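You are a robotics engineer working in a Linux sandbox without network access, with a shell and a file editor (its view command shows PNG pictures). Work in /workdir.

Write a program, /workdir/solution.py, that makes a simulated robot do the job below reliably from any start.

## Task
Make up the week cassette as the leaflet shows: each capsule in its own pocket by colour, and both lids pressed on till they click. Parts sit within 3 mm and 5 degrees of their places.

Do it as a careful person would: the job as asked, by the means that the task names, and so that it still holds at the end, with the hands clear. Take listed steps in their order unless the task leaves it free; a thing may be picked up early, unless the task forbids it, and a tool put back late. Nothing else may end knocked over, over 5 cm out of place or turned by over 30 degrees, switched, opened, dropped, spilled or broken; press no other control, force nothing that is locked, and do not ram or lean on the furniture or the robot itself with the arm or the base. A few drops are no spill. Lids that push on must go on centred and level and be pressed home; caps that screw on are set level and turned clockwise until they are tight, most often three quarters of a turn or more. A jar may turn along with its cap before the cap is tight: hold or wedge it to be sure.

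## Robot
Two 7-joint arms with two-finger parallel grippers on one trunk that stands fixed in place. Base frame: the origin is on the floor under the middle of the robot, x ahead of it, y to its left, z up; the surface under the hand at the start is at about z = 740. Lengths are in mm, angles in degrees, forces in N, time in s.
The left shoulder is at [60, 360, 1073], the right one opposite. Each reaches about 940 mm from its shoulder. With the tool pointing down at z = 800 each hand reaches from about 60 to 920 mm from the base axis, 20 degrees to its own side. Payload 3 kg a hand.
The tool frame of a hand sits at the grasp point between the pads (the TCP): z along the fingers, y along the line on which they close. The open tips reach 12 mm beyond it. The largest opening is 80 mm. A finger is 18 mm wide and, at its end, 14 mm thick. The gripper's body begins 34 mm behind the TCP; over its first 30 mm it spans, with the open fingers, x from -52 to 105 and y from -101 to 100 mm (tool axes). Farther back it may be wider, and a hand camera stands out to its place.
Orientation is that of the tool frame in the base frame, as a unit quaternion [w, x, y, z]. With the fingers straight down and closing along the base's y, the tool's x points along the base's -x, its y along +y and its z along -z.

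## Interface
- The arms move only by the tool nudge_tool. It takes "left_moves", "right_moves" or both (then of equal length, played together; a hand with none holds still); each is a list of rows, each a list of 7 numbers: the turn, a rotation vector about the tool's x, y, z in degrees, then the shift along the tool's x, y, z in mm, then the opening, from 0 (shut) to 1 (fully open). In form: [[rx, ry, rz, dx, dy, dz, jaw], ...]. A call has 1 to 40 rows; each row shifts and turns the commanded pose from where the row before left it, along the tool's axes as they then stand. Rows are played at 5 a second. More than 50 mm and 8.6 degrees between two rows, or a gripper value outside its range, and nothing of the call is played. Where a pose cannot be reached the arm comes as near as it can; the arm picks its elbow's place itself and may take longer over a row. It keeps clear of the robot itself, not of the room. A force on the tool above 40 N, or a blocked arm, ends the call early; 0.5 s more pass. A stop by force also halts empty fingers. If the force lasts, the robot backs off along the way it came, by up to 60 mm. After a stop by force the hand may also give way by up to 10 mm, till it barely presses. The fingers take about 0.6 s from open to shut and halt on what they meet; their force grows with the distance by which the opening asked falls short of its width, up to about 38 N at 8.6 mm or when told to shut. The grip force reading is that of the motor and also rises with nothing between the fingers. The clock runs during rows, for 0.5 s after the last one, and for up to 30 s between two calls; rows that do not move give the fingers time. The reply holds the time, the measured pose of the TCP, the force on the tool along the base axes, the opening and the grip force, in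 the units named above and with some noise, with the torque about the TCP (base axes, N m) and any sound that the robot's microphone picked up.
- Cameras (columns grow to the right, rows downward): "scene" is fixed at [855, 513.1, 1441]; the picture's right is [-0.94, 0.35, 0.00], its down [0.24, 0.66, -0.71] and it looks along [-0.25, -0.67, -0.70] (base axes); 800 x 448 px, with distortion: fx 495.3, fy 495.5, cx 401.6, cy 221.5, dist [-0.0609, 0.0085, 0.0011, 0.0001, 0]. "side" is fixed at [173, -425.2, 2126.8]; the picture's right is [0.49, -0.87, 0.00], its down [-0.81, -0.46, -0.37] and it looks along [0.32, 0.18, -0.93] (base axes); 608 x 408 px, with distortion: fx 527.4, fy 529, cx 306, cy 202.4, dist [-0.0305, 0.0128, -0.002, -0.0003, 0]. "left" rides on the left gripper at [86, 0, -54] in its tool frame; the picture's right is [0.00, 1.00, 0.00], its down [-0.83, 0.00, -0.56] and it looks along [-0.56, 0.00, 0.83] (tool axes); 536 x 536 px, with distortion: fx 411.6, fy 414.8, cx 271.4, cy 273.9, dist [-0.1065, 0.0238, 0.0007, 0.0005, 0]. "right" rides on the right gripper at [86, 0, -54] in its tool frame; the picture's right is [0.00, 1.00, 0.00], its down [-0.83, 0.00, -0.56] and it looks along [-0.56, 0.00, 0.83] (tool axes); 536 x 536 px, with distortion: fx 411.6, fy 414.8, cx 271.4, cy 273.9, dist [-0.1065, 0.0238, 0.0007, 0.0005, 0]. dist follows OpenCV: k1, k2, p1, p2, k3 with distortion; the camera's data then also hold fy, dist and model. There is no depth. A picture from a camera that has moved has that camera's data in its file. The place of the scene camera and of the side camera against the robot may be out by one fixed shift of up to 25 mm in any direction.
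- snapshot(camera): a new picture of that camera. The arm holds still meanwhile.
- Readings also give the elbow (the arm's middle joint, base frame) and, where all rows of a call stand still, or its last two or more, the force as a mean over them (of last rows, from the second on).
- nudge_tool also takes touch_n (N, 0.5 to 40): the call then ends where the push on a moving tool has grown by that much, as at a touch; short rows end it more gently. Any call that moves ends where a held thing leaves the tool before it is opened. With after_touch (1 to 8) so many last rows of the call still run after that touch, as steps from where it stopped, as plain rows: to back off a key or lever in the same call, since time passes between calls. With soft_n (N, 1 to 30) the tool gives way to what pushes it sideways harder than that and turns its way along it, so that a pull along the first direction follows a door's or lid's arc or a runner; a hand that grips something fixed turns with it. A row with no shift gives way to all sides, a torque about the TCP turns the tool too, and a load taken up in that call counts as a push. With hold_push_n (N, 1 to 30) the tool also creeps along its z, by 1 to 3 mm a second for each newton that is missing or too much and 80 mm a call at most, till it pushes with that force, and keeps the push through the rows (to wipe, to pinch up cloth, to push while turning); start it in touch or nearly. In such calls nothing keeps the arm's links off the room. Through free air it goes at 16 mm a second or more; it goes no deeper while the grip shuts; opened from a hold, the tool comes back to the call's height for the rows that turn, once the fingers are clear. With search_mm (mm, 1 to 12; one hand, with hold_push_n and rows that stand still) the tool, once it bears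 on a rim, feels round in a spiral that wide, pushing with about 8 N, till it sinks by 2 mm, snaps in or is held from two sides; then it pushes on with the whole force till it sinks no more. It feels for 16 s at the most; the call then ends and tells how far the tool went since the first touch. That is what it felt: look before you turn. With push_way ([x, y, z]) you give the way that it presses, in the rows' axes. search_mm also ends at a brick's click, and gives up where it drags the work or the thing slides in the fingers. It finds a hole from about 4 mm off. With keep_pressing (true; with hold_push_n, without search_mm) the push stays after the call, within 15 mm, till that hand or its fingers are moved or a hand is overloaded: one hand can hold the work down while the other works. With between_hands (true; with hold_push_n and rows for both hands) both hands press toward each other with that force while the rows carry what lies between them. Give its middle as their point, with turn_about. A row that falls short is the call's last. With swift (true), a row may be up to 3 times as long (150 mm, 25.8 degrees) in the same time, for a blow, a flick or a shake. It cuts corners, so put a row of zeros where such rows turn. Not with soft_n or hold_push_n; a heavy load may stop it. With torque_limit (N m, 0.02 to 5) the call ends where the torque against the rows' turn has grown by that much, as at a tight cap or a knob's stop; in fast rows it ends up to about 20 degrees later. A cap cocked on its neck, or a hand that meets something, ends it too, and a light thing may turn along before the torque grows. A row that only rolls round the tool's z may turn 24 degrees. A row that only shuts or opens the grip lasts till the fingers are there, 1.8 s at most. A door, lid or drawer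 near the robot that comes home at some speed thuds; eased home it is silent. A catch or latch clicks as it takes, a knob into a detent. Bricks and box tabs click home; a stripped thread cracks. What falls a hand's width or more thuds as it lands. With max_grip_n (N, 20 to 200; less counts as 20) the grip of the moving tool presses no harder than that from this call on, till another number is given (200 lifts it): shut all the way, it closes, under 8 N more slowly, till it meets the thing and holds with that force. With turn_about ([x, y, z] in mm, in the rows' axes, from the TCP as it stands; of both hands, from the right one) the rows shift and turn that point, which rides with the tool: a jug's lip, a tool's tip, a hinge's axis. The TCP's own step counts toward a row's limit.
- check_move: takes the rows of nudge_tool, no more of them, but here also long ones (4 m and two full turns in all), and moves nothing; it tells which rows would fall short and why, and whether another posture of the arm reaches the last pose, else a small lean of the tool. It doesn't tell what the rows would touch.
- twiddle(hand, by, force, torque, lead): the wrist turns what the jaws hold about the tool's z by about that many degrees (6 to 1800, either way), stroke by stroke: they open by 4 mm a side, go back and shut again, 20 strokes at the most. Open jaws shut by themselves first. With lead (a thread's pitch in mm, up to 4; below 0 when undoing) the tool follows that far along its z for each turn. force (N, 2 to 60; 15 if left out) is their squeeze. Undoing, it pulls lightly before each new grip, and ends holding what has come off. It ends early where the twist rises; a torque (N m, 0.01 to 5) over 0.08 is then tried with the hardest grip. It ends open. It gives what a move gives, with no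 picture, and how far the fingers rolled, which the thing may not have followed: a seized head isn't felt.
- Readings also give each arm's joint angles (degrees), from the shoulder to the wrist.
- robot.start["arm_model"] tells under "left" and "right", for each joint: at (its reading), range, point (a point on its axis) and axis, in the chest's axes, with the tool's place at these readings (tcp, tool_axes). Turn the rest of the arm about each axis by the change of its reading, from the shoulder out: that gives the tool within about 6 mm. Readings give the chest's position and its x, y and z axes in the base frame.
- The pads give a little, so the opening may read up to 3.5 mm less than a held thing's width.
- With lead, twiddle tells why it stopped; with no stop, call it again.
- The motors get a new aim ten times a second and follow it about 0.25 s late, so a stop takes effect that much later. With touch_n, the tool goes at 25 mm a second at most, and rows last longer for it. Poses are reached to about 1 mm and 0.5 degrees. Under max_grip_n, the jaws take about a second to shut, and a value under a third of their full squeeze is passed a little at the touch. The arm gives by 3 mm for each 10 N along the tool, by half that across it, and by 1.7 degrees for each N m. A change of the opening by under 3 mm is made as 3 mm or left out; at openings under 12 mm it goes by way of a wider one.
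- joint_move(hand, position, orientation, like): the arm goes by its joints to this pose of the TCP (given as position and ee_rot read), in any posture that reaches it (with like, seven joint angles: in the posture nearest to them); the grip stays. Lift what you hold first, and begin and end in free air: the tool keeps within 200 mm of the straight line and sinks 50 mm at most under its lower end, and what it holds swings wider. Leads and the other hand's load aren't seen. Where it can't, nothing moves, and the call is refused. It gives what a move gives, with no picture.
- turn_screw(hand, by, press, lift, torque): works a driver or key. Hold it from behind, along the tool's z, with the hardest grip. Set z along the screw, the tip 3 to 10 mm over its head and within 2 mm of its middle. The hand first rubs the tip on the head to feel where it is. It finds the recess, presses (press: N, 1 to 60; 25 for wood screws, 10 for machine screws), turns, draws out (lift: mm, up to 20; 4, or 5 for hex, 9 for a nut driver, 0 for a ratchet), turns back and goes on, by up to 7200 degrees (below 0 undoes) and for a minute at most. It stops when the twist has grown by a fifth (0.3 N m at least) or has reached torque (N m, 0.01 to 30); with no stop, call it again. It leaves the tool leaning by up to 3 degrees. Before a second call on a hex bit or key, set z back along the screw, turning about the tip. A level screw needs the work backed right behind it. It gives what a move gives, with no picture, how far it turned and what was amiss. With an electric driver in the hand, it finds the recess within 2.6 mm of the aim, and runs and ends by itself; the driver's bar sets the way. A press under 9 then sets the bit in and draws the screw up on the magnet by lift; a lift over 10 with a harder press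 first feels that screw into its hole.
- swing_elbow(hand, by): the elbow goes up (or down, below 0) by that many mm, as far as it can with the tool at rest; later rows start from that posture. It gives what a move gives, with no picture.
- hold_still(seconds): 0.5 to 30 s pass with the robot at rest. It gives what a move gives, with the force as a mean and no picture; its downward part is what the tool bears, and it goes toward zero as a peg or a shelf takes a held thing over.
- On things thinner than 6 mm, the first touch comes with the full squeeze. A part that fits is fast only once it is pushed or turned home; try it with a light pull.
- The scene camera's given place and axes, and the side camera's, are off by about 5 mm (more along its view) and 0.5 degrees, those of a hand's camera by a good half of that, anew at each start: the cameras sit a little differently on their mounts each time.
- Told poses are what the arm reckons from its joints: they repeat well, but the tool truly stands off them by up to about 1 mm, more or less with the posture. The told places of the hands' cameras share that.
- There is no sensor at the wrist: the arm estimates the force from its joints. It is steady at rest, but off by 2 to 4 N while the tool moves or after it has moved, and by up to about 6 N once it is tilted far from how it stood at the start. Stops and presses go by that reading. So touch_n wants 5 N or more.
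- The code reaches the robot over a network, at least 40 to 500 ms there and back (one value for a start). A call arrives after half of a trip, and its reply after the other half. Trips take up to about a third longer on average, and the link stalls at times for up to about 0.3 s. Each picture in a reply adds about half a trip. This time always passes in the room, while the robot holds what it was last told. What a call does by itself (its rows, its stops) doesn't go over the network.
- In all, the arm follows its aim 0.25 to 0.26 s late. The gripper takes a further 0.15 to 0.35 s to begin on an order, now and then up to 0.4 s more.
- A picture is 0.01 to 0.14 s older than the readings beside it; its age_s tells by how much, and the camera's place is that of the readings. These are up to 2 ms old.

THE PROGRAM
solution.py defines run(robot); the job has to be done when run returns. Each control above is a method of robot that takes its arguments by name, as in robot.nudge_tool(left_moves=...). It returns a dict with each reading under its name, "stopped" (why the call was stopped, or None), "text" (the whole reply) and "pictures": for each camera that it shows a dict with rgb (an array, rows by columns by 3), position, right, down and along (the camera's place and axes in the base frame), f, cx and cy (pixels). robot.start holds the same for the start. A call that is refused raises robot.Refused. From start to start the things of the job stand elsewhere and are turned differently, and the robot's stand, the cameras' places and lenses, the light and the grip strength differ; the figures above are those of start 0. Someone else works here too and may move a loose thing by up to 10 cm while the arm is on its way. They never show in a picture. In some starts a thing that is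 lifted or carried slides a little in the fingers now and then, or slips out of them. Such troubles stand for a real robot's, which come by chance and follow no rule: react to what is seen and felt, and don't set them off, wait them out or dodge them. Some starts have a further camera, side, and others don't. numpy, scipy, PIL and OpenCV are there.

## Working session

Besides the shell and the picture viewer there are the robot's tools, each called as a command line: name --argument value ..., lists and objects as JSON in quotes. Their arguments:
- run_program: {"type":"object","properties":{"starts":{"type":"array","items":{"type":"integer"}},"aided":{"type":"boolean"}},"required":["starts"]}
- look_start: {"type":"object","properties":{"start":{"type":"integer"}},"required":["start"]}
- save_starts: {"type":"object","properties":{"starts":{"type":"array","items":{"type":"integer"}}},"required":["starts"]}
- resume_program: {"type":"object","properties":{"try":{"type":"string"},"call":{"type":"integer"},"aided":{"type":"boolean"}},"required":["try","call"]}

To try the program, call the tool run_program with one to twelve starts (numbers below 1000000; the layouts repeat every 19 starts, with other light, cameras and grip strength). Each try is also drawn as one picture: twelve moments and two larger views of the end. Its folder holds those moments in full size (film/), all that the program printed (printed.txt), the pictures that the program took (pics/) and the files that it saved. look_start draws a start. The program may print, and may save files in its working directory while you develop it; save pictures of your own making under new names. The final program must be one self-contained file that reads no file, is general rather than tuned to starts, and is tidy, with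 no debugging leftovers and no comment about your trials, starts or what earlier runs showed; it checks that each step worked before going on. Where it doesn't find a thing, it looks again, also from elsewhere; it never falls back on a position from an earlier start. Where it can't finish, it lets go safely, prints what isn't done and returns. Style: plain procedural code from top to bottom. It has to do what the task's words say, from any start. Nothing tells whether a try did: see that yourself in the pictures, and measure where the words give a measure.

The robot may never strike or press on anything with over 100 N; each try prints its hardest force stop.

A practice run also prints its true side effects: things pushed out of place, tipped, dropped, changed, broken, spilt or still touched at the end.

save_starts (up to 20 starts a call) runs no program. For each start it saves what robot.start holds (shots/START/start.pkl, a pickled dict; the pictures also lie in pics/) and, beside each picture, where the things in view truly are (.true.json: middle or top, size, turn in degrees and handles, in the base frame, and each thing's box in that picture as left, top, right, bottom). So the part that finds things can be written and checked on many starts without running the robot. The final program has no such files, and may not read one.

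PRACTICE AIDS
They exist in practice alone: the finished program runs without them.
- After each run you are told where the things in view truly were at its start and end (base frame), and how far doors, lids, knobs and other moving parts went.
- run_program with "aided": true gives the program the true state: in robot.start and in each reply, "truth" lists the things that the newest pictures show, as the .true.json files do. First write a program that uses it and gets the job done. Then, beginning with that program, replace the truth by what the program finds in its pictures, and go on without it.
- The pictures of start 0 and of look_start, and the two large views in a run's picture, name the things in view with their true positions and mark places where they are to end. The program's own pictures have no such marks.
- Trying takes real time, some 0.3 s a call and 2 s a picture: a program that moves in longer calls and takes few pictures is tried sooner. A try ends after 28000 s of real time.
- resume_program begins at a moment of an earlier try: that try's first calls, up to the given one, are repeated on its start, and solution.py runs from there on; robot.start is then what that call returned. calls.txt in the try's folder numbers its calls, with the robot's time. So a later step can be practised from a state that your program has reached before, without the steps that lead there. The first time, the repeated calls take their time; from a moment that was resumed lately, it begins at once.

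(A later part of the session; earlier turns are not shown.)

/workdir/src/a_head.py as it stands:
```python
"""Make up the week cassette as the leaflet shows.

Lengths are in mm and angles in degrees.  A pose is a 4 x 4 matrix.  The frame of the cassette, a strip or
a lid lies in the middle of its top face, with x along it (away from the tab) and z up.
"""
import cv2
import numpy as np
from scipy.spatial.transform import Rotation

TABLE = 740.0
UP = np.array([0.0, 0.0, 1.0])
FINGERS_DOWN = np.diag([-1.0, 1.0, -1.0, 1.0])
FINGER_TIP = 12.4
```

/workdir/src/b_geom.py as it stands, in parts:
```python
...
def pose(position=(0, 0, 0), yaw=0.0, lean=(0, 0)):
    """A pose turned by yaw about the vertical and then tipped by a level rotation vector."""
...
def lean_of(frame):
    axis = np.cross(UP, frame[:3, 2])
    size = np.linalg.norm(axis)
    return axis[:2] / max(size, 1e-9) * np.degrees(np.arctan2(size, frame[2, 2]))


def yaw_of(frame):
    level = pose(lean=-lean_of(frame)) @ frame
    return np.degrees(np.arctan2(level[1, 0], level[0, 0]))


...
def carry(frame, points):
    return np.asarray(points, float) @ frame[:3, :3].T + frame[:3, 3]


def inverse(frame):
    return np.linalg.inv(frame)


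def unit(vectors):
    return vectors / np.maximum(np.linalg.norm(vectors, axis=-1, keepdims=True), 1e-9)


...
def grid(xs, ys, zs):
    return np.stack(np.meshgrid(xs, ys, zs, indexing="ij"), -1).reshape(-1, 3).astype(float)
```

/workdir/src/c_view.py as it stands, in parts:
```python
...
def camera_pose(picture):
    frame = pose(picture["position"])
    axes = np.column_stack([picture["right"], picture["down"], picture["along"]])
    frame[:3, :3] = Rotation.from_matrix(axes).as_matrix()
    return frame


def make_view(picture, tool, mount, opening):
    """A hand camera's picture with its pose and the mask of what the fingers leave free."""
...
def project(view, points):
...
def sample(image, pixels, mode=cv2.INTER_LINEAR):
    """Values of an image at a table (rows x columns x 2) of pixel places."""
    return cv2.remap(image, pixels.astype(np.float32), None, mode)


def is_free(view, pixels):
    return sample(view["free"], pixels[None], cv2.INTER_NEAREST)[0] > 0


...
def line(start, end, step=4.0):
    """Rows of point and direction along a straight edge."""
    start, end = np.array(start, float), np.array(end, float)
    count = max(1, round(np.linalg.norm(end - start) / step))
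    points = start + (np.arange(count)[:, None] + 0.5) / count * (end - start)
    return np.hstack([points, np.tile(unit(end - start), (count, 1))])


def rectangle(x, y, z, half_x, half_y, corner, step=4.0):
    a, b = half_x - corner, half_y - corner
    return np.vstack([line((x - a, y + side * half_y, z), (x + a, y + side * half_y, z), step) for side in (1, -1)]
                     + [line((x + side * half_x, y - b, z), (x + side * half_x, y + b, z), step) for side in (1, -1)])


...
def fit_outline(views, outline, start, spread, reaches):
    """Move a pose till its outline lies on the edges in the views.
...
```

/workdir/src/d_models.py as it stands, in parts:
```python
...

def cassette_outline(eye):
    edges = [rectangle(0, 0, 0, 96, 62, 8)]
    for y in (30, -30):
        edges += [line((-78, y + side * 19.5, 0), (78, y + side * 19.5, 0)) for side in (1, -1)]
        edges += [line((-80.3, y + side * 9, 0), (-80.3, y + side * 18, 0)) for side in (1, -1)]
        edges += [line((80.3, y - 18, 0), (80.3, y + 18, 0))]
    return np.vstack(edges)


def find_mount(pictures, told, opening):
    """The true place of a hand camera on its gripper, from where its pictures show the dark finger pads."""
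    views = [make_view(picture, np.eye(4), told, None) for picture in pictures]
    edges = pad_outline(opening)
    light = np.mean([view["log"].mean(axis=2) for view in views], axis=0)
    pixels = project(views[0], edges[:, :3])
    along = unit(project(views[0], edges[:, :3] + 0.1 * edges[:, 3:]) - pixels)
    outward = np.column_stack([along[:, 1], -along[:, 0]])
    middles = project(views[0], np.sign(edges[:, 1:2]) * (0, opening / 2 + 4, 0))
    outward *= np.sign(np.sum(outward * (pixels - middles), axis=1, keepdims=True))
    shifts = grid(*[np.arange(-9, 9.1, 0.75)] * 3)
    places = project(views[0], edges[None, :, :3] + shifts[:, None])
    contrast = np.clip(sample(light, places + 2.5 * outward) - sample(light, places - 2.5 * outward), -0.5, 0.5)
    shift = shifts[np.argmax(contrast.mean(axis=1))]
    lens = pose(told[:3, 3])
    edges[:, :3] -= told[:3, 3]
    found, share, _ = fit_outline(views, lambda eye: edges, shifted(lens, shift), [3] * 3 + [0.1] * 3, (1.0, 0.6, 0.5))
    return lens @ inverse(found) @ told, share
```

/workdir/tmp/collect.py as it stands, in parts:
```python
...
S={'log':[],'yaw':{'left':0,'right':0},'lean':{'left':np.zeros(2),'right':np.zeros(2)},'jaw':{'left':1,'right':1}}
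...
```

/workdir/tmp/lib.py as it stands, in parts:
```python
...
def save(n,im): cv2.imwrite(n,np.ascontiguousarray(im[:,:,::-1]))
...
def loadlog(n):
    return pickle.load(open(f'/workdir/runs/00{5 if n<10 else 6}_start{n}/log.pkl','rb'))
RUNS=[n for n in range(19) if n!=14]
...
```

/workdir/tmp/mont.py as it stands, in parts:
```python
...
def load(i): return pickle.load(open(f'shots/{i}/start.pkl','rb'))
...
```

View /workdir/tmp/a.png

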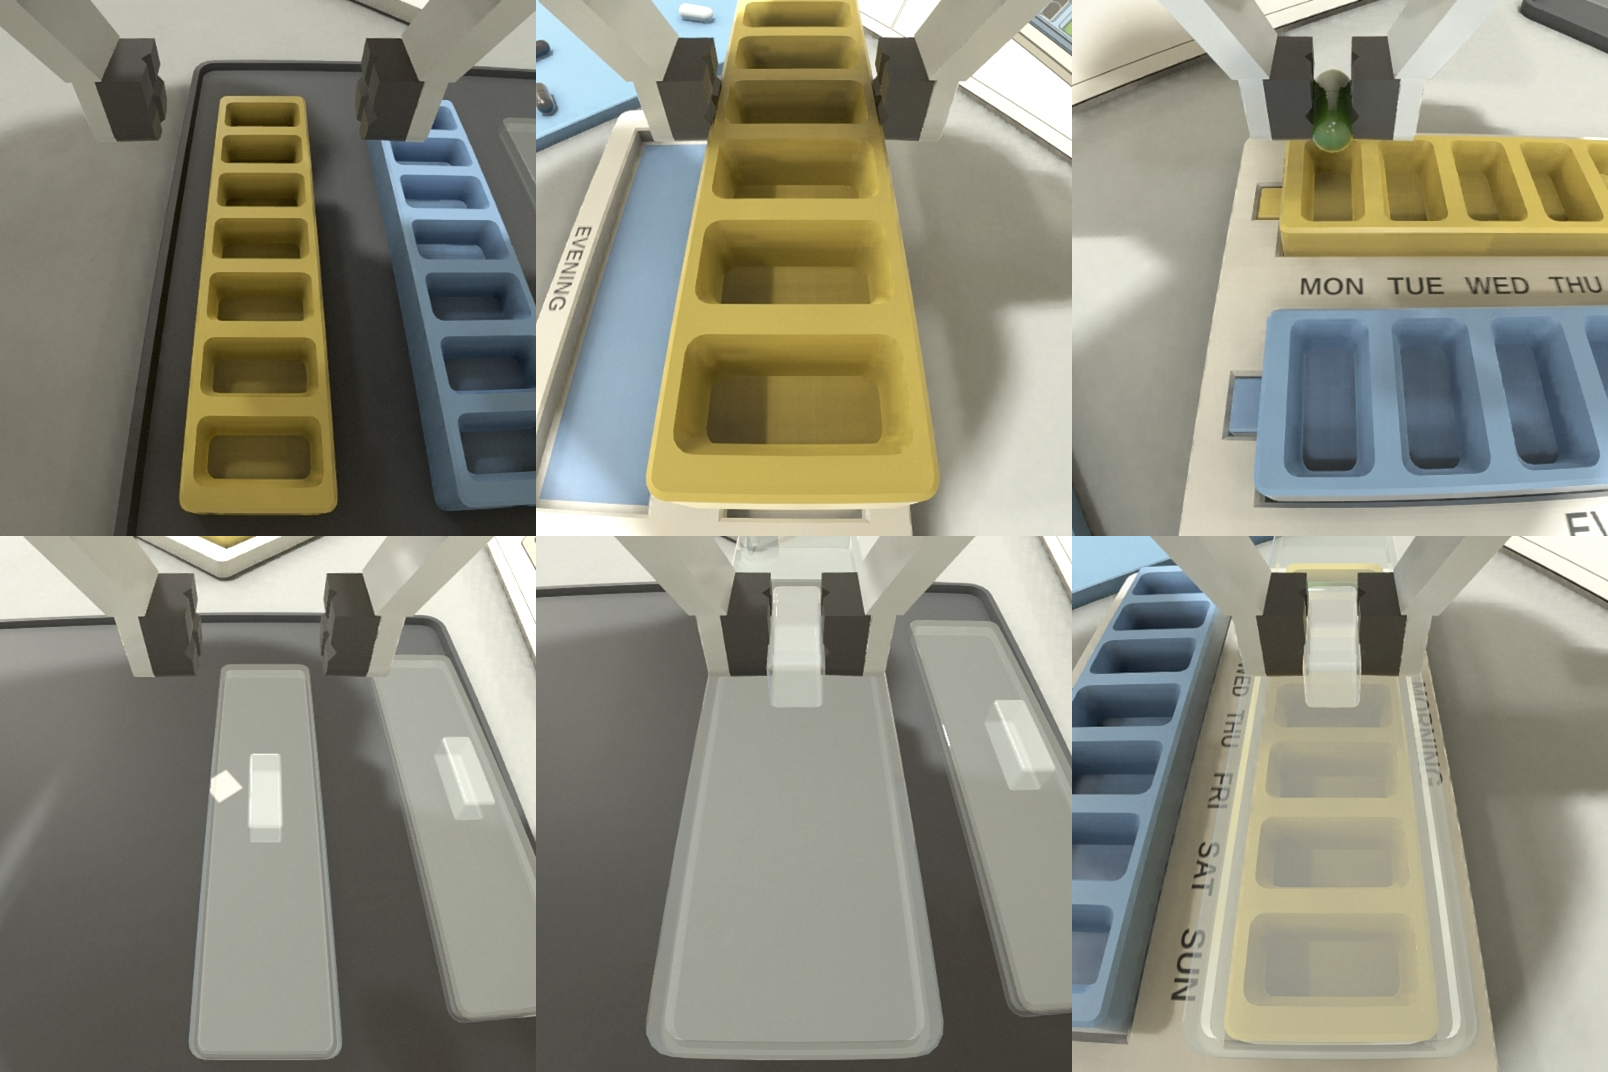

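```bash
cd /workdir; python3 - <<'E'
s=open('src/d_models.py').read()
a=s.index('def cassette_outline'); b=s.index('def find_mount')
s=s[:a]+'''def box_outline(eye, z, half_x, half_y, corner, depth, step=4.0):
    """The outer silhouette of a box; where one of its sides is seen broadly, that side's upper edge as well."""
    edges = rectangle(0, 0, z, half_x, half_y, corner, step)
    outward = np.sign(edges[:, :3]) * (1 - np.abs(edges[:, 3:])) * (1, 1, 0)
    broad = depth * np.sum(outward * (eye - edges[:, :3]), axis=1) / (eye[2] - z)
    silhouette = edges - np.outer(broad > 0, (0, 0, depth, 0, 0, 0))
    return np.vstack([silhouette[broad < 2.5], edges[broad >= 2.5]])


def cassette_outline(eye):
    edges = [box_outline(eye, 0, 96, 62, 8, 14)]
    for y in (30, -30):
        edges += [line((-78, y + side * 19.5, 0), (78, y + side * 19.5, 0)) for side in (1, -1)]
        edges += [line((-80.3, y + side * 9, 0), (-80.3, y + side * 18, 0)) for side in (1, -1)]
        edges += [line((80.3, y - 18, 0), (80.3, y + 18, 0))]
    return np.vstack(edges)


def strip_outline(eye):
    return np.vstack([box_outline(eye, 0, 80, 19, 4, 10)] + [rectangle(x, 0, 0, 8.4, 15.9, 4) for x in POCKETS])


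def lid_outline(eye):
    skirt = rectangle(0, 0, 0, 83, 21.7, 5, 3.0)
    outward = np.sign(skirt[:, :3]) * (1 - np.abs(skirt[:, 3:]))
    skirt[np.sum(outward * (eye - skirt[:, :3]), axis=1) > 0, 2] = -LID_HEIGHT
    behind = skirt[:, :3] + (eye - skirt[:, :3]) * (HANDLE_HEIGHT / 2 / eye[2])
    clear = (np.abs(behind[:, 0]) > 26) | (np.abs(behind[:, 1]) > 14)
    return np.vstack([skirt[clear], box_outline(eye, HANDLE_HEIGHT, 16, 6, 1.5, HANDLE_HEIGHT, 2.0)])


def capsule_outline(eye):
    ahead = unit(eye)
    side = unit(np.cross(ahead, (1, 0, 0)))
    endwise = np.cross(side, ahead)
    edges = [line(sign * 5 * side - (7.5, 0, 0), sign * 5 * side + (7.5, 0, 0), 1.5) for sign in (1, -1)]
    angles = np.radians(np.linspace(-80, 80, 11))[:, None]
    for sign in (1, -1):
        points = sign * ((7.5, 0, 0) + 5 * (np.cos(angles) * endwise + np.sin(angles) * side))
        edges.append(np.hstack([points, np.cos(angles) * side - np.sin(angles) * endwise]))
    return np.vstack(edges)


'''+s[b:]
s=s.replace("shifts = grid(*[np.arange(-9, 9.1, 0.75)] * 3)","shifts = grid(np.arange(-10, 10.1, 0.5), np.arange(-10, 10.1, 0.5), np.arange(-17, 17.1, 1.0)) @ told[:3, :3].T")
s=s.replace("""    places = project(views[0], edges[None, :, :3] + shifts[:, None])
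    contrast = np.clip(sample(light, places + 2.5 * outward) - sample(light, places - 2.5 * outward), -0.5, 0.5)
    shift = shifts[np.argmax(contrast.mean(axis=1))]
""","""    contrast = []
    for part in np.array_split(shifts, 16):
        places = project(views[0], edges[None, ::2, :3] + part[:, None])
        step = sample(light, places + 2.5 * outward[::2]) - sample(light, places - 2.5 * outward[::2])
        contrast.append(np.clip(step, -0.5, 0.5).mean(axis=1))
    shift = shifts[np.argmax(np.concatenate(contrast))]
""")
open('src/d_models.py','w').write(s)
s=open('src/a_head.py').read()
s=s.rstrip()+'''

CASSETTE_HEIGHT = 14.0
STRIP_HEIGHT = 18.0
LID_HEIGHT = 7.5
HANDLE_HEIGHT = 11.9
POCKETS = 22.0 * np.arange(-3, 4)

'''
open('src/a_head.py','w').write(s)
E
cat > src/e_search.py <<'E'

# ---------------------------------------------------------------- searching the table

def plane_points(area, step, z):
    x, y = np.meshgrid(np.arange(area[0], area[1], step), np.arange(area[2], area[3], step))
    return np.stack([x, y, np.full(x.shape, z)], -1)


def edge_field(views, points, faint):
    """The directions of the edges on a plane, as vectors of twice their angle, blended from all views."""
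    field, total = np.zeros(points.shape[:2] + (2,), np.float32), np.full(points.shape[:2], 1e-9, np.float32)
    for view in views:
        pixels = project(view, points)
        flat = cv2.GaussianBlur(sample(view["log"], pixels), (0, 0), 0.6)
        dx, dy = cv2.Sobel(flat, cv2.CV_32F, 1, 0) / 4, cv2.Sobel(flat, cv2.CV_32F, 0, 1) / 4
        xx, yy, xy = (dx * dx).sum(axis=2), (dy * dy).sum(axis=2), (dx * dy).sum(axis=2)
        weight = cv2.erode(sample(view["free"], pixels, cv2.INTER_NEAREST), np.ones((5, 5), np.uint8))
        weight = weight * (200 / np.linalg.norm(points - view["camera"][:3, 3], axis=2)) ** 6
        field += np.dstack([xx - yy, 2 * xy]) * (weight / (xx + yy + faint ** 2))[..., None]
        total += weight
    return cv2.GaussianBlur(field / total[..., None], (0, 0), 0.7)


def search(views, outline, z, area, step, turn_step, least, faint=0.2):
    """Level poses at height z at which an outline matches the edges in the views, the best first."""
    points = plane_points(area, step, z)
    field = edge_field(views, points, faint)
    edges = outline(1e5 * UP)
    edges = edges[np.abs(edges[:, 2]) < 8]
    half = int(np.linalg.norm(edges[:, :2], axis=1).max() / step) + 2
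    best, yaws = np.zeros(field.shape[:2], np.float32), np.zeros(field.shape[:2])
    for yaw in np.arange(0, 180, turn_step):
        cells = np.round(carry(pose(yaw=yaw), edges[:, :3]) / step).astype(int) + half
        doubled = 2 * (np.arctan2(edges[:, 4], edges[:, 3]) + np.radians(yaw + 90))
        score = 0
        for channel, values in enumerate((np.cos(doubled), np.sin(doubled))):
            kernel = np.zeros((2 * half + 1, 2 * half + 1), np.float32)
            np.add.at(kernel, (cells[:, 1], cells[:, 0]), values / len(edges))
            score = score + cv2.filter2D(field[..., channel], -1, kernel, borderType=cv2.BORDER_CONSTANT)
        yaws[score > best] = yaw
        best = np.maximum(best, score)
    peaks = np.argwhere((best > least) & (best == cv2.dilate(best, np.ones((9, 9), np.uint8))))
    peaks = sorted(map(tuple, peaks), key=lambda cell: -best[cell])
    if 'SC' in globals(): SC[:] = [best[c] for c in peaks]  #DBG
    return [pose(points[cell], yaws[cell]) for cell in peaks]


def colour_at(views, points):
    """The median colour at some points in space, in the view that shows them best; None if none does."""
    for view in sorted(views, key=lambda view: np.linalg.norm(view["camera"][:3, 3] - points.mean(axis=0))):
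        pixels = project(view, points)
        seen = is_free(view, pixels)
        if seen.mean() > 0.5:
            return np.median(sample(view["rgb"], pixels[seen][None])[0], axis=0) + 4.0
    return None
E
cat >> tmp/lib.py <<'E'
SC=[]
def logviews(n,tags=('survey',)):
    G=loadlog(n); M=pickle.load(open('/workdir/tmp/mounts.pkl','rb')); V=[]
    for e in G['log']:
        if e['tag'] in tags:
            told,mount=M[n,e['hand']]; v=make_view(e['pic'],camera_pose(e['pic'])@inverse(told),mount,e['r'][e['hand']+'_width']); v['hand']=e['hand']; V.append(v)
    T={}
    for e in [G['start']]+G['log']:
        for t in e['truth']: T[t['name'],tuple(t['centre'])]=t
    return V,list(T.values())
def ps(T): return '(%.1f %.1f %.1f y%.1f l%.1f,%.1f)'%(*T[:3,3],yaw_of(T),*lean_of(T))
E
cat > tmp/s1.py <<'E'
exec(open('/workdir/tmp/lib.py').read())
for n in RUNS:
    V,T=logviews(n); area=(300,950,-750,450)
    print('##',n,len(T),[(t['name'][:3],t['centre'][:2],t['yaw']) for t in T if 'caps' not in t['name']])
    for name,o,z,k in (('cas',cassette_outline,754,2),('str',strip_outline,760,4),('lid',lid_outline,750,7)):
        t0=time.time(); C=search(V,o,z,area,1.5,3,.2)
        print('  ',name,'%.1fs'%(time.time()-t0),*['%.0f,%.0f:%.2f'%(*c[:2,3],s) for c,s in zip(C[:k],SC)])
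E
python3 tmp/s1.py
```

```text
## 0 16 [('wee', [663.0, -188.0], -128.0), ('mor', [565.0, -492.0], -83.0), ('eve', [633.0, -484.0], -83.0)]
   cas 1.8s 664,-188:0.73 674,-177:0.58
   str 1.6s 567,-496:0.81 634,-488:0.80 564,-474:0.69 632,-466:0.69
   lid 1.5s 778,-462:0.78 704,-480:0.70 567,-498:0.69 634,-484:0.58 564,-472:0.56 788,-524:0.55 772,-423:0.55
## 1 16 [('wee', [618.0, -96.0], 158.0), ('mor', [423.0, -302.0], -106.0), ('eve', [640.0, -367.0], -88.0)]
   cas 1.8s 618,-96:0.77 633,-102:0.58
   str 1.5s 422,-306:0.82 640,-372:0.81 416,-327:0.73 428,-285:0.71
   lid 1.5s 780,-366:0.81 711,-369:0.76 423,-308:0.74 640,-375:0.66 640,-366:0.62 417,-328:0.61 429,-285:0.60
## 2 16 [('wee', [681.0, -155.0], -66.0), ('mor', [429.0, -335.0], 106.0), ('eve', [631.0, -421.0], -90.0)]
   cas 1.7s 681,-156:0.80 675,-142:0.64
   str 1.5s 428,-332:0.80 632,-424:0.78 432,-352:0.70 422,-310:0.69
   lid 1.6s 772,-424:0.74 702,-424:0.74 430,-333:0.71 632,-429:0.71 632,-420:0.70 435,-352:0.60 632,-398:0.60
## 3 16 [('wee', [643.0, -177.0], -100.0), ('mor', [441.0, -377.0], 88.0), ('eve', [637.0, -501.0], -92.0)]
   cas 1.8s 644,-177:0.79 646,-162:0.62
   str 1.6s 638,-504:0.79 441,-374:0.76 638,-483:0.69 638,-526:0.68
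   lid 1.6s 777,-508:0.77 442,-376:0.72 708,-507:0.67 638,-502:0.63 442,-352:0.60 442,-396:0.60 890,-351:0.55
## 4 16 [('wee', [656.0, -113.0], 163.0), ('mor', [561.0, -366.0], -92.0), ('eve', [629.0, -369.0], -92.0)]
   cas 1.8s 654,-114:0.79 640,-110:0.61
   str 1.6s 560,-370:0.81 627,-374:0.78 561,-348:0.70 628,-351:0.68
   lid 1.5s 766,-378:0.78 698,-375:0.73 560,-374:0.72 560,-364:0.66 627,-376:0.64 768,-334:0.56 558,-394:0.56
## 5 16 [('wee', [693.0, -38.0], 2.0), ('mor', [615.0, -303.0], -86.0), ('eve', [683.0, -298.0], -86.0)]
   cas 1.7s 694,-38:0.79 710,-38:0.60
   str 1.5s 686,-303:0.78 618,-308:0.78 620,-330:0.68 687,-324:0.68
   lid 1.6s 756,-297:0.77 826,-292:0.75 688,-304:0.69 687,-296:0.65 618,-309:0.65 694,-8:0.64 698,-69:0.59
## 6 16 [('wee', [665.0, -183.0], -152.0), ('mor', [463.0, -428.0], -100.0), ('eve', [674.0, -458.0], -103.0)]
   cas 1.8s 664,-184:0.81 678,-177:0.65
   str 1.6s 674,-462:0.79 460,-434:0.75 458,-454:0.67 680,-441:0.67
   lid 1.6s 742,-478:0.71 676,-459:0.70 462,-436:0.69 810,-495:0.68 681,-436:0.58 684,-219:0.57 672,-225:0.56
## 7 16 [('wee', [676.0, -114.0], 159.0), ('mor', [450.0, -265.0], 119.0), ('eve', [649.0, -376.0], -90.0)]
   cas 1.8s 675,-114:0.84 660,-108:0.64
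   str 1.5s 648,-380:0.79 446,-261:0.78 648,-402:0.68 456,-279:0.68
   lid 1.5s 648,-382:0.79 788,-380:0.74 648,-374:0.73 717,-380:0.73 447,-260:0.71 648,-405:0.62 436,-240:0.57
## 8 16 [('wee', [600.0, -214.0], 176.0), ('mor', [550.0, -454.0], -98.0), ('eve', [618.0, -464.0], -98.0)]
   cas 1.7s 600,-214:0.82 585,-213:0.64
   str 1.5s 616,-466:0.82 550,-458:0.80 614,-489:0.71 620,-446:0.70
   lid 1.5s 756,-488:0.77 693,-436:0.74 550,-453:0.70 618,-464:0.68 603,-244:0.57 602,-254:0.57 610,-255:0.56
## 9 16 [('wee', [616.0, -265.0], -92.0), ('mor', [594.0, -558.0], -92.0), ('eve', [650.0, -569.0], -89.0)]
   cas 1.7s 616,-266:0.75 616,-250:0.59
   str 1.5s 596,-562:0.83 651,-573:0.81 594,-584:0.72 596,-540:0.72
   lid 1.4s 652,-574:0.78 802,-572:0.77 596,-562:0.75 720,-549:0.73 652,-552:0.63 652,-596:0.63 594,-584:0.60
## 10 16 [('wee', [608.0, -145.0], 179.0), ('mor', [574.0, -487.0], -84.0), ('eve', [639.0, -455.0], -86.0)]
   cas 1.7s 606,-146:0.80 621,-146:0.66
   str 1.5s 573,-490:0.82 638,-459:0.81 574,-513:0.72 639,-482:0.70
   lid 1.4s 777,-448:0.77 708,-454:0.74 573,-492:0.72 639,-456:0.60 576,-519:0.60 570,-466:0.59 610,-117:0.58
## 11 16 [('wee', [694.0, -201.0], -102.0), ('mor', [624.0, -483.0], -91.0), ('eve', [681.0, -463.0], -92.0)]
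   cas 1.6s 692,-201:0.80 694,-186:0.62
   str 1.4s 622,-486:0.82 680,-465:0.80 622,-465:0.71 622,-508:0.70
   lid 1.4s 760,-489:0.72 622,-488:0.72 682,-462:0.70 682,-434:0.64 830,-490:0.60 622,-462:0.59 622,-513:0.56
## 12 16 [('wee', [621.0, -258.0], 14.0), ('mor', [568.0, -590.0], -85.0), ('eve', [636.0, -584.0], -85.0)]
   cas 1.7s 620,-258:0.74 606,-261:0.57
   str 1.6s 568,-596:0.83 636,-590:0.82 566,-573:0.71 570,-618:0.71
   lid 1.5s 776,-576:0.83 706,-584:0.76 568,-597:0.75 636,-591:0.63 570,-618:0.60 566,-574:0.60 780,-626:0.59
## 13 16 [('wee', [608.0, -149.0], -30.0), ('mor', [548.0, -434.0], -95.0), ('eve', [616.0, -440.0], -95.0)]
   cas 1.7s 608,-148:0.83 594,-141:0.67
   str 1.5s 616,-444:0.81 549,-438:0.80 618,-422:0.69 614,-465:0.69
   lid 1.5s 756,-458:0.77 686,-450:0.74 549,-434:0.69 616,-440:0.64 616,-447:0.63 546,-464:0.54 878,-252:0.54
## 15 16 [('wee', [695.0, -74.0], -34.0), ('mor', [598.0, -330.0], -97.0), ('eve', [666.0, -339.0], -97.0)]
   cas 1.8s 693,-75:0.76 680,-66:0.61
   str 1.6s 663,-344:0.80 596,-334:0.80 598,-314:0.70 594,-357:0.69
   lid 1.6s 734,-352:0.77 801,-362:0.75 596,-338:0.74 664,-346:0.68 808,-314:0.59 592,-358:0.59 598,-315:0.57
## 16 16 [('wee', [643.0, -121.0], 83.0), ('mor', [438.0, -298.0], 115.0), ('eve', [631.0, -371.0], -90.0)]
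   cas 1.8s 642,-120:0.76 644,-106:0.58
   str 1.5s 435,-294:0.81 632,-375:0.79 426,-274:0.69 444,-314:0.69
   lid 1.5s 632,-378:0.79 692,-417:0.75 632,-369:0.74 771,-375:0.72 436,-294:0.71 632,-399:0.63 692,-429:0.62
## 17 16 [('wee', [708.0, -140.0], -179.0), ('mor', [510.0, -499.0], 101.0), ('eve', [692.0, -415.0], -93.0)]
   cas 1.7s 708,-141:0.72 723,-141:0.58
   str 1.5s 692,-420:0.79 508,-495:0.74 692,-441:0.68 693,-398:0.67
   lid 1.5s 762,-423:0.77 694,-414:0.74 693,-423:0.72 832,-428:0.68 510,-494:0.66 910,-261:0.62 693,-444:0.57
## 18 16 [('wee', [652.0, -243.0], 148.0), ('mor', [488.0, -477.0], 94.0), ('eve', [681.0, -508.0], -89.0)]
   cas 1.8s 652,-243:0.74 639,-234:0.57
   str 1.5s 682,-512:0.78 489,-474:0.75 490,-495:0.67 682,-490:0.67
   lid 1.5s 684,-512:0.74 753,-512:0.72 490,-471:0.71 492,-486:0.68 824,-510:0.64 684,-489:0.62 494,-500:0.58
```

```bash
cd /workdir; cat >> tmp/lib.py <<'E'
def mosaic(V,area,step,z):
    P=plane_points(area,step,z); out=np.zeros(P.shape,np.uint8); best=np.zeros(P.shape[:2])
    for v in V:
        px=project(v,P); w=sample(v['free'],px,cv2.INTER_NEAREST)/np.linalg.norm(P-v['camera'][:3,3],axis=2)
        m=w>best; out[m]=sample(v['rgb'],px)[m]; best=np.maximum(best,w)
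    return out
def up(im): return np.ascontiguousarray(im.transpose(1,0,2)[::-1,::-1])
E
cat > tmp/s2.py <<'E'
exec(open('/workdir/tmp/lib.py').read())
ims=[]
for n in RUNS:
    V,T=logviews(n); area=(350,950,-750,450)
    im=mosaic(V,area,1.,747); lg=np.log(im+12.)
    m=((lg[...,2]-lg[...,0])>.2).astype(np.uint8); m=cv2.morphologyEx(m,cv2.MORPH_CLOSE,np.ones((15,15))); m=cv2.morphologyEx(m,cv2.MORPH_OPEN,np.ones((9,9)))
    c=max(cv2.findContours(m,cv2.RETR_EXTERNAL,cv2.CHAIN_APPROX_NONE)[0],key=cv2.contourArea); r=cv2.minAreaRect(c)
    print(n,np.add(r[0],(350,-750)),np.array(r[1]),round(r[2],1))
    i=cv2.resize(up(im),None,fx=.46,fy=.46,interpolation=cv2.INTER_AREA); cv2.putText(i,str(n),(5,20),0,.7,(255,0,0),2); ims.append(i)
save('tmp/a.png',np.vstack([np.hstack(ims[k:k+3]) for k in range(0,18,3)]))
E
python3 tmp/s2.py
```

```text
0 [680.4   77.27] [270.78 281.37] 89.6
1 [670.59 195.7 ] [283.4  271.51] 2.9
2 [659.75 145.19] [282.86 269.56] 5.3
3 [670.5  94. ] [281. 270.] 0.0
4 [677.5 179.5] [273. 281.] 90.0
5 [716.5 225. ] [272. 281.] 90.0
6 [715.5  75. ] [274. 281.] 90.0
7 [668.09 195.99] [282.63 269.89] 4.2
8 [664.  124.5] [269. 282.] 90.0
9 [665.74  74.99] [269.73 280.76] 89.7
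10 [673.27 152.51] [271.61 282.77] 89.0
11 [719.38  65.07] [278.42 269.69] 0.3
12 [663.5  26. ] [283. 272.] 0.0
13 [665. 125.] [270. 282.] 90.0
15 [729.05 193.33] [271.54 279.23] 89.0
16 [675.02 168.52] [269.65 279.96] 88.0
17 [710.17 140.74] [272.49 281.89] 87.4
18 [715.5  75. ] [270. 283.] 90.0
```

View /workdir/tmp/a.png

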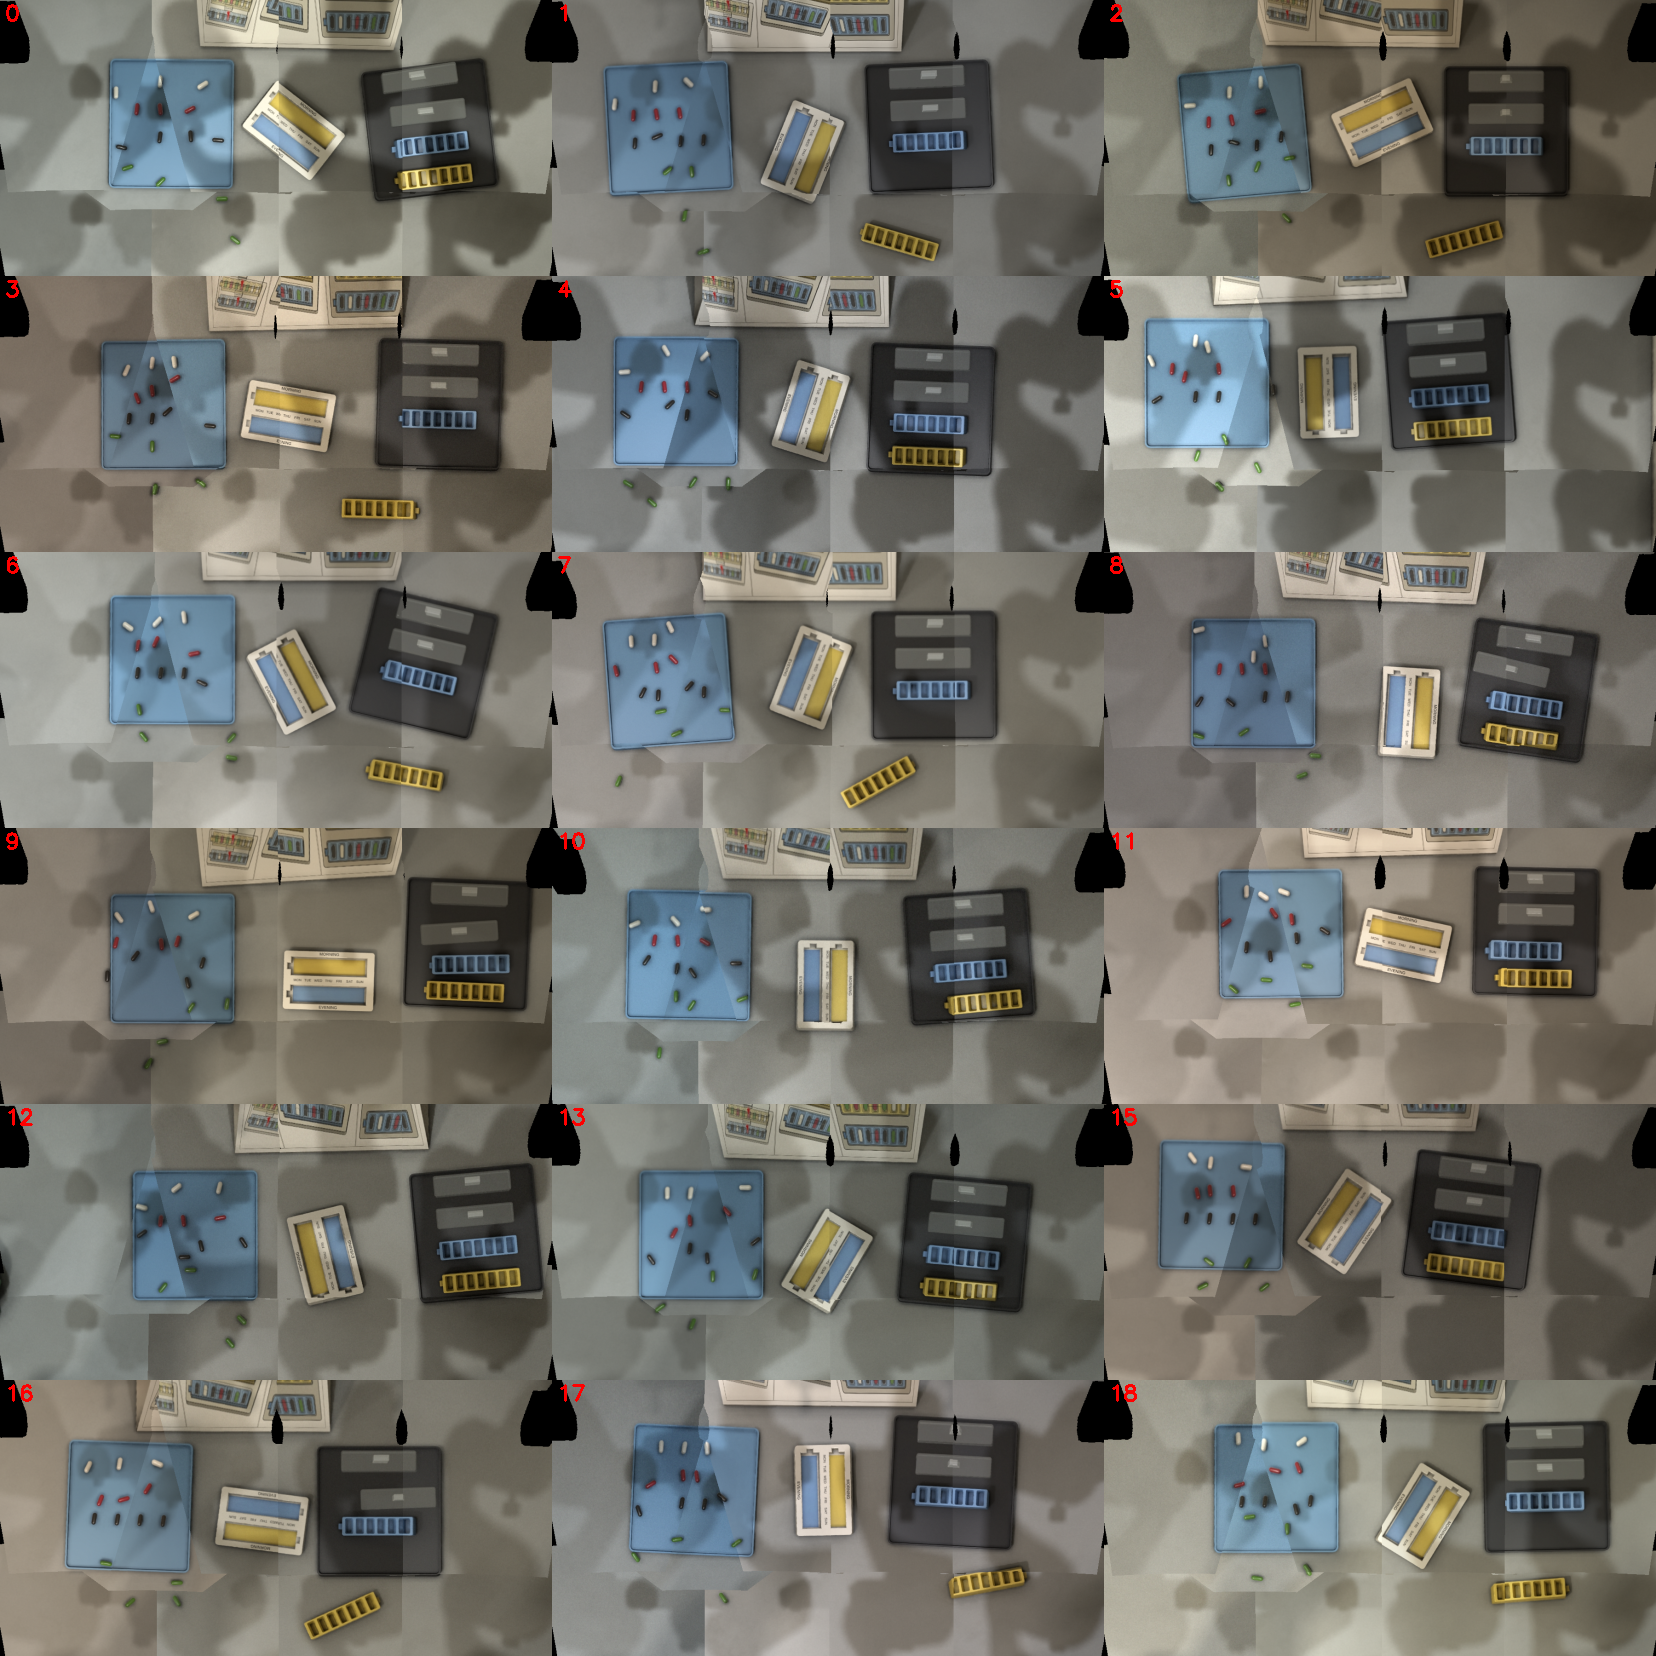

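```bash
cd /workdir; cat >> src/e_search.py <<'E'


def box_distance(frame, half, points):
    """How far points lie outside a thing's footprint, seen from above; below zero inside it."""
    excess = np.abs(carry(inverse(pose(frame[:3, 3], yaw_of(frame))), points)[..., :2]) - half
    return np.linalg.norm(np.maximum(excess, 0), axis=-1) + np.minimum(excess.max(axis=-1), 0)


def strip_colour(colour):
    if colour is None:
        return None
    warmth = np.log(colour[0] / colour[2])
    return "morning" if warmth > 0.55 else "evening" if warmth < -0.15 else None


def capsule_colour(colour, ground):
    red, green, blue = np.log(colour)
    if red - green > 0.45:
        return "red"
    if green - red > 0.1 and green - blue > 0.4:
        return "green"
    light = np.log(colour.mean() / ground.mean())
    return "black" if light < -0.4 else "white" if light > 0.05 and red - blue > -0.3 else None


def find_cassette(views, area):
    for guess in search(views, cassette_outline, TABLE + CASSETTE_HEIGHT, area, 1.5, 3, 0.3)[:3]:
        frame, share, _ = fit_outline(views, cassette_outline, guess, (5, 5, 1, 0.1, 0.1, 3), (4, 2, 1.5))
        bays = [strip_colour(colour_at(views, carry(frame, grid(POCKETS[1:] - 11, y, 0)))) for y in (30, -30)]
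        if share > 0.35 and set(bays) == {"morning", "evening"}:
            return frame if bays[0] == "morning" else frame @ pose(yaw=180)
    return None


def find_strips(views, area):
    strips = {}
    for guess in search(views, strip_outline, TABLE + STRIP_HEIGHT + 2, area, 1.5, 3, 0.45)[:8]:
        name = strip_colour(colour_at(views, carry(guess, grid(POCKETS[1:] - 11, (-8, 0, 8), 0))))
        if name and name not in strips:
            frame, share, _ = fit_outline(views, strip_outline, guess, (3, 3, 3, 0.5, 0.5, 3), (3, 2, 1.5))
            if share > 0.4:
                strips[name] = frame
    return strips


def find_lids(views, area, taken):
    """Up to two lids that do not lie where one of the taken footprints is."""
    lids = []
    for guess in search(views, lid_outline, TABLE + LID_HEIGHT + 3, area, 1.5, 3, 0.4, 0.12):
        body = carry(guess, grid((-50, 0, 50), 0, 0))
        if len(lids) < 2 and all(box_distance(frame, half, body).min() > 12
                                 for frame, half in taken + [(lid, LID) for lid in lids]):
            frame, share, _ = fit_outline(views, lid_outline, guess, (3, 3, 3, 0.5, 0.5, 3), (4, 2, 1.5))
            if 'DB' in globals(): DB.append(share)  #DBG
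            if share > 0.4:
                lids.append(frame)
    return lids


def find_trays(views, area):
    trays = []
    for guess in search(views, tray_outline, TABLE + RIM_HEIGHT, area, 2.0, 1.5, 0.4, 0.12):
        if len(trays) < 2 and all(box_distance(tray, TRAY, guess[:3, 3]) > 100 for tray in trays):
            fits = [fit_outline(views, tray_outline, guess @ pose(yaw=yaw), (5, 5, 0.1, 0.02, 0.02, 2), (6, 3, 2, 1.5))
                    for yaw in (0, 90)]
            frame, share, _ = max(fits, key=lambda fit: fit[1])
            if 'DB' in globals(): DB.append([f[1] for f in fits])  #DBG
            if share > 0.3:
                trays.append(frame)
    return trays


def find_capsules(view, area, z=TABLE + 8):
    """The capsules that one view shows, each with its pose, colour and distance from the camera."""
    capsules = []
    for guess in search([view], capsule_outline, z, area, 1.0, 15, 0.35)[:60]:
        if any(np.linalg.norm(guess[:2, 3] - other["pose"][:2, 3]) < 9 for other in capsules):
            continue
        frame, share, shown = fit_outline([view], capsule_outline, guess, (3, 3, 0.1, 0.01, 0.1, 15), (3, 2, 1.5))
        inside = colour_at([view], carry(frame, grid(np.arange(-8, 9, 2), (-2, 0, 2), 0)))
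        around = colour_at([view], carry(frame, rectangle(0, 0, 0, 20, 13, 3)[:, :3]))
        if 'DB' in globals() and inside is not None and around is not None: DB.append((frame, share, shown, inside, around, SC[0]))  #DBG
        if share > 0.5 and shown > 0.8 and inside is not None and around is not None and capsule_colour(inside, around):
            capsules.append({"pose": frame, "colour": capsule_colour(inside, around),
                             "range": np.linalg.norm(frame[:3, 3] - view["camera"][:3, 3])})
    return capsules
E
python3 - <<'E'
s=open('src/d_models.py').read()
s=s.replace('def capsule_outline','''def tray_outline(eye):
    return box_outline(eye, 0, *TRAY, 16, RIM_HEIGHT, 6.0)


def capsule_outline''')
open('src/d_models.py','w').write(s)
s=open('src/a_head.py').read()
s=s.rstrip()+'''
RIM_HEIGHT = 8.0
CASSETTE, STRIP, LID, TRAY = (96, 62), (80, 19), (83, 21.7), (140, 135)

'''
open('src/a_head.py','w').write(s)
E
cat > tmp/s3.py <<'E'
exec(open('/workdir/tmp/lib.py').read())
DB=[]; out={}
for n in RUNS:
    V,T=logviews(n); area=(300,950,-750,450); t0=time.time()
    C=find_cassette(V,area); S=find_strips(V,area); DB.clear(); Ls=find_lids(V,area,[(C,CASSETTE)]+[(s,STRIP) for s in S.values()]); Tr=find_trays(V,area)
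    print('##',n,'%.0fs'%(time.time()-t0),ps(C),*[k[0]+ps(s) for k,s in S.items()]); print('   ',*map(ps,Ls),*['%.0f,%.0f,%.0f'%(*t[:2,3],yaw_of(t)) for t in Tr],*[np.array(d) for d in DB])
    out[n]=dict(C=C,S=S,L=Ls,T=Tr)
pickle.dump(out,open('tmp/big.pkl','wb'))
E
python3 tmp/s3.py
```

```text
## 0 8s (664.7 -188.7 754.8 y-127.8 l0.0,-0.2) m(566.6 -496.5 762.1 y96.8 l0.1,-0.9) e(634.0 -488.6 762.6 y96.7 l-0.1,-1.0)
    (777.9 -463.2 753.8 y98.3 l-0.5,1.6) (702.9 -481.6 754.5 y96.8 l-0.1,0.3) 665,-485,7 680,77,-0 0.6876712328767123 0.8025751072961373 [0.77 0.34] [0.96 0.62]
## 1 8s (618.1 -95.8 754.2 y157.8 l0.0,-0.1) m(421.6 -306.0 758.6 y73.9 l0.2,0.2) e(639.9 -371.5 762.7 y92.4 l-0.1,-0.1)
    (780.4 -365.5 752.1 y92.5 l-0.1,0.6) (709.6 -368.2 753.3 y92.7 l0.3,0.9) 674,-370,2 671,196,3 0.8085808580858086 0.7078891257995735 [0.99 0.59] [0.77 0.46]
## 2 7s (681.1 -155.6 753.7 y-65.7 l-0.0,-0.1) m(427.3 -331.8 758.7 y105.6 l0.1,0.2) e(630.8 -424.9 762.6 y90.0 l-0.1,0.7)
    (771.4 -424.7 752.0 y90.0 l0.0,0.6) (700.6 -424.8 752.8 y89.9 l-0.1,0.4) 662,-429,0 660,145,5 0.7744186046511627 0.697196261682243 [0.83 0.75] [0.74 0.37]
## 3 7s (643.9 -177.4 754.1 y-99.8 l0.1,-0.1) e(636.8 -505.0 762.6 y88.4 l-0.1,-0.6) m(440.9 -373.6 758.6 y88.6 l0.1,0.1)
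    (777.4 -509.1 752.8 y88.3 l-0.2,1.7) (706.2 -508.0 754.1 y88.4 l-0.2,0.8) 671,-506,178 668,93,0 0.8153846153846154 0.7314148681055156 [0.96 0.43] [0.76 0.38]
## 4 7s (654.8 -113.9 753.3 y162.5 l-0.1,0.1) m(559.0 -370.2 762.1 y87.8 l-0.1,-0.1) e(626.9 -372.9 761.5 y87.8 l-0.1,0.2)
    (767.3 -378.0 751.1 y88.0 l0.2,0.5) (697.2 -375.5 751.3 y88.2 l0.4,1.0) 661,-374,178 677,181,-0 0.7730870712401056 0.6614349775784754 [0.81 0.63] [0.8  0.43]
## 5 7s (695.2 -37.5 753.8 y1.8 l-0.0,-0.0) e(684.7 -302.8 763.4 y94.1 l0.0,-1.4) m(616.9 -307.6 763.1 y94.1 l0.0,-1.4)
    (825.9 -292.6 752.4 y93.9 l-0.2,-0.6) (754.7 -298.0 754.2 y94.4 l0.1,0.9) 719,-300,4 714,225,90 0.9622641509433962 0.7668918918918919 [0.94 0.41] [0.49 0.5 ]
## 6 7s (664.9 -184.4 754.4 y-152.5 l0.0,-0.1) e(672.9 -463.2 762.8 y76.6 l-0.3,-0.9) m(461.4 -433.3 759.3 y79.8 l-0.1,-0.3)
    (741.0 -479.9 753.2 y76.5 l-0.3,-0.1) (810.5 -495.7 752.0 y76.5 l-0.1,0.6) 706,-472,167 715,74,-0 0.762532981530343 0.7467248908296943 [0.86 0.36] [0.73 0.48]
## 7 7s (674.7 -113.9 754.8 y159.0 l0.1,-0.1) e(647.2 -379.8 762.6 y90.5 l0.2,0.5) m(446.6 -260.9 758.9 y119.1 l0.2,0.1)
    (787.8 -378.9 751.4 y90.2 l-0.1,-0.4) (717.5 -379.3 751.6 y90.3 l0.0,-0.0) 681,-380,0 669,196,4 0.8140350877192982 0.7337164750957854 [0.82 0.54] [0.87 0.36]
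## 8 7s (600.1 -214.3 753.8 y176.3 l0.0,0.0) e(616.5 -467.4 762.1 y81.8 l0.3,0.2) m(548.7 -457.7 762.8 y81.4 l-0.4,-0.4)
    (755.3 -487.9 752.1 y81.7 l0.1,0.2) (692.7 -437.0 752.4 y76.6 l0.2,0.4) 647,-473,172 661,121,0 0.7683923705722071 0.6785714285714286 [0.88 0.44] [0.69 0.48]
## 9 7s (616.8 -265.7 754.5 y-91.7 l-0.2,-0.1) m(594.8 -562.1 762.6 y87.5 l-0.3,-1.4) e(651.0 -573.4 763.1 y90.9 l-0.1,-1.3)
    (803.8 -570.9 751.5 y87.6 l-0.1,0.1) (719.2 -549.9 755.0 y93.4 l-0.2,0.1) 697,-567,178 666,74,0 0.8421052631578947 0.7 [0.81 0.66] [0.72 0.42]
## 10 7s (606.9 -145.4 753.5 y179.4 l0.0,0.1) m(572.4 -491.5 762.2 y95.8 l0.2,-1.0) e(637.6 -459.6 762.1 y94.1 l0.5,0.3)
    (778.6 -448.7 749.8 y94.2 l0.1,-0.1) (707.6 -454.2 751.0 y94.1 l-0.0,0.3) 671,-457,4 673,153,179 0.8962962962962963 0.7051282051282052 [0.92 0.73] [0.7  0.56]
## 11 8s (692.4 -200.7 752.7 y-102.1 l0.1,-0.1) m(621.8 -486.9 762.1 y88.9 l0.8,-0.2) e(679.2 -465.8 761.2 y89.3 l0.9,-0.0)
    (761.1 -489.5 750.1 y88.9 l0.2,0.1) (833.4 -491.1 747.4 y88.6 l-0.1,-0.0) 723,-489,179 719,63,0 0.7872340425531915 0.919831223628692 [0.81 0.28] [0.54 0.35]
## 12 8s (620.2 -258.2 753.7 y13.6 l0.1,0.0) m(567.8 -595.2 762.2 y95.3 l-0.1,-0.5) e(635.6 -589.0 761.8 y95.3 l0.0,-0.4)
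    (775.9 -576.7 751.4 y95.8 l0.7,0.5) (705.4 -582.6 752.1 y95.3 l-0.1,0.6) 669,-586,5 664,25,0 0.9558011049723757 0.7808641975308642 [0.99 0.41] [0.97 0.44]
## 13 8s (607.6 -148.8 753.8 y-30.5 l0.0,-0.1) e(615.6 -444.3 762.5 y85.0 l0.1,0.7) m(547.1 -438.1 762.9 y84.6 l-0.1,0.3)
    (755.5 -457.2 752.0 y84.7 l-0.1,0.5) (685.4 -450.9 752.4 y84.7 l-0.3,0.3) 644,-452,-95 665,121,-0 0.75 0.701195219123506 [0.6  0.67] [0.76 0.55]
## 15 8s (694.2 -75.2 751.1 y-34.1 l-0.0,-0.1) e(663.9 -344.1 760.2 y82.4 l-0.9,-0.3) m(595.6 -335.2 761.5 y82.5 l-0.5,-0.6)
    (733.7 -353.3 749.7 y82.6 l-0.1,0.1) (802.9 -362.0 750.5 y82.6 l-0.2,-0.2) 696,-348,173 729,195,179 0.8255813953488372 0.8414634146341463 [0.9  0.51] [0.78 0.42]
## 16 8s (642.0 -120.6 754.3 y82.7 l0.0,-0.2) m(435.1 -294.6 758.8 y114.6 l0.0,0.1) e(630.7 -374.6 762.7 y90.0 l-0.3,0.7)
    (771.5 -374.6 751.9 y90.0 l-0.1,-0.4) (690.8 -416.3 752.4 y91.7 l-0.4,-0.2) 662,-378,0 675,165,178 0.8909090909090909 0.6143667296786389 [0.7  0.49] [0.85 0.47]
## 17 8s (707.6 -141.1 754.3 y-178.5 l-0.0,0.0) e(691.4 -420.0 762.8 y86.9 l0.0,-0.4) m(508.7 -496.0 759.1 y100.7 l0.1,0.0)
    (761.7 -423.5 752.7 y86.9 l-0.0,1.1) (832.6 -427.6 751.9 y86.9 l-0.0,0.8) 725,-425,177 710,142,177 0.7511737089201878 0.8762886597938144 [0.83 0.56] [0.68 0.43]
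## 18 8s (652.5 -243.3 754.8 y148.4 l0.1,-0.2) e(681.8 -512.9 763.6 y91.2 l-0.1,-1.0) m(488.7 -474.1 759.5 y94.3 l-0.3,-0.1)
    (752.6 -511.7 753.5 y91.4 l-0.0,1.6) (824.6 -510.1 750.5 y91.3 l0.1,-0.8) 717,-513,1 716,74,-1 0.7024539877300614 0.9043062200956937 [0.78 0.38] [0.56 0.52]
```

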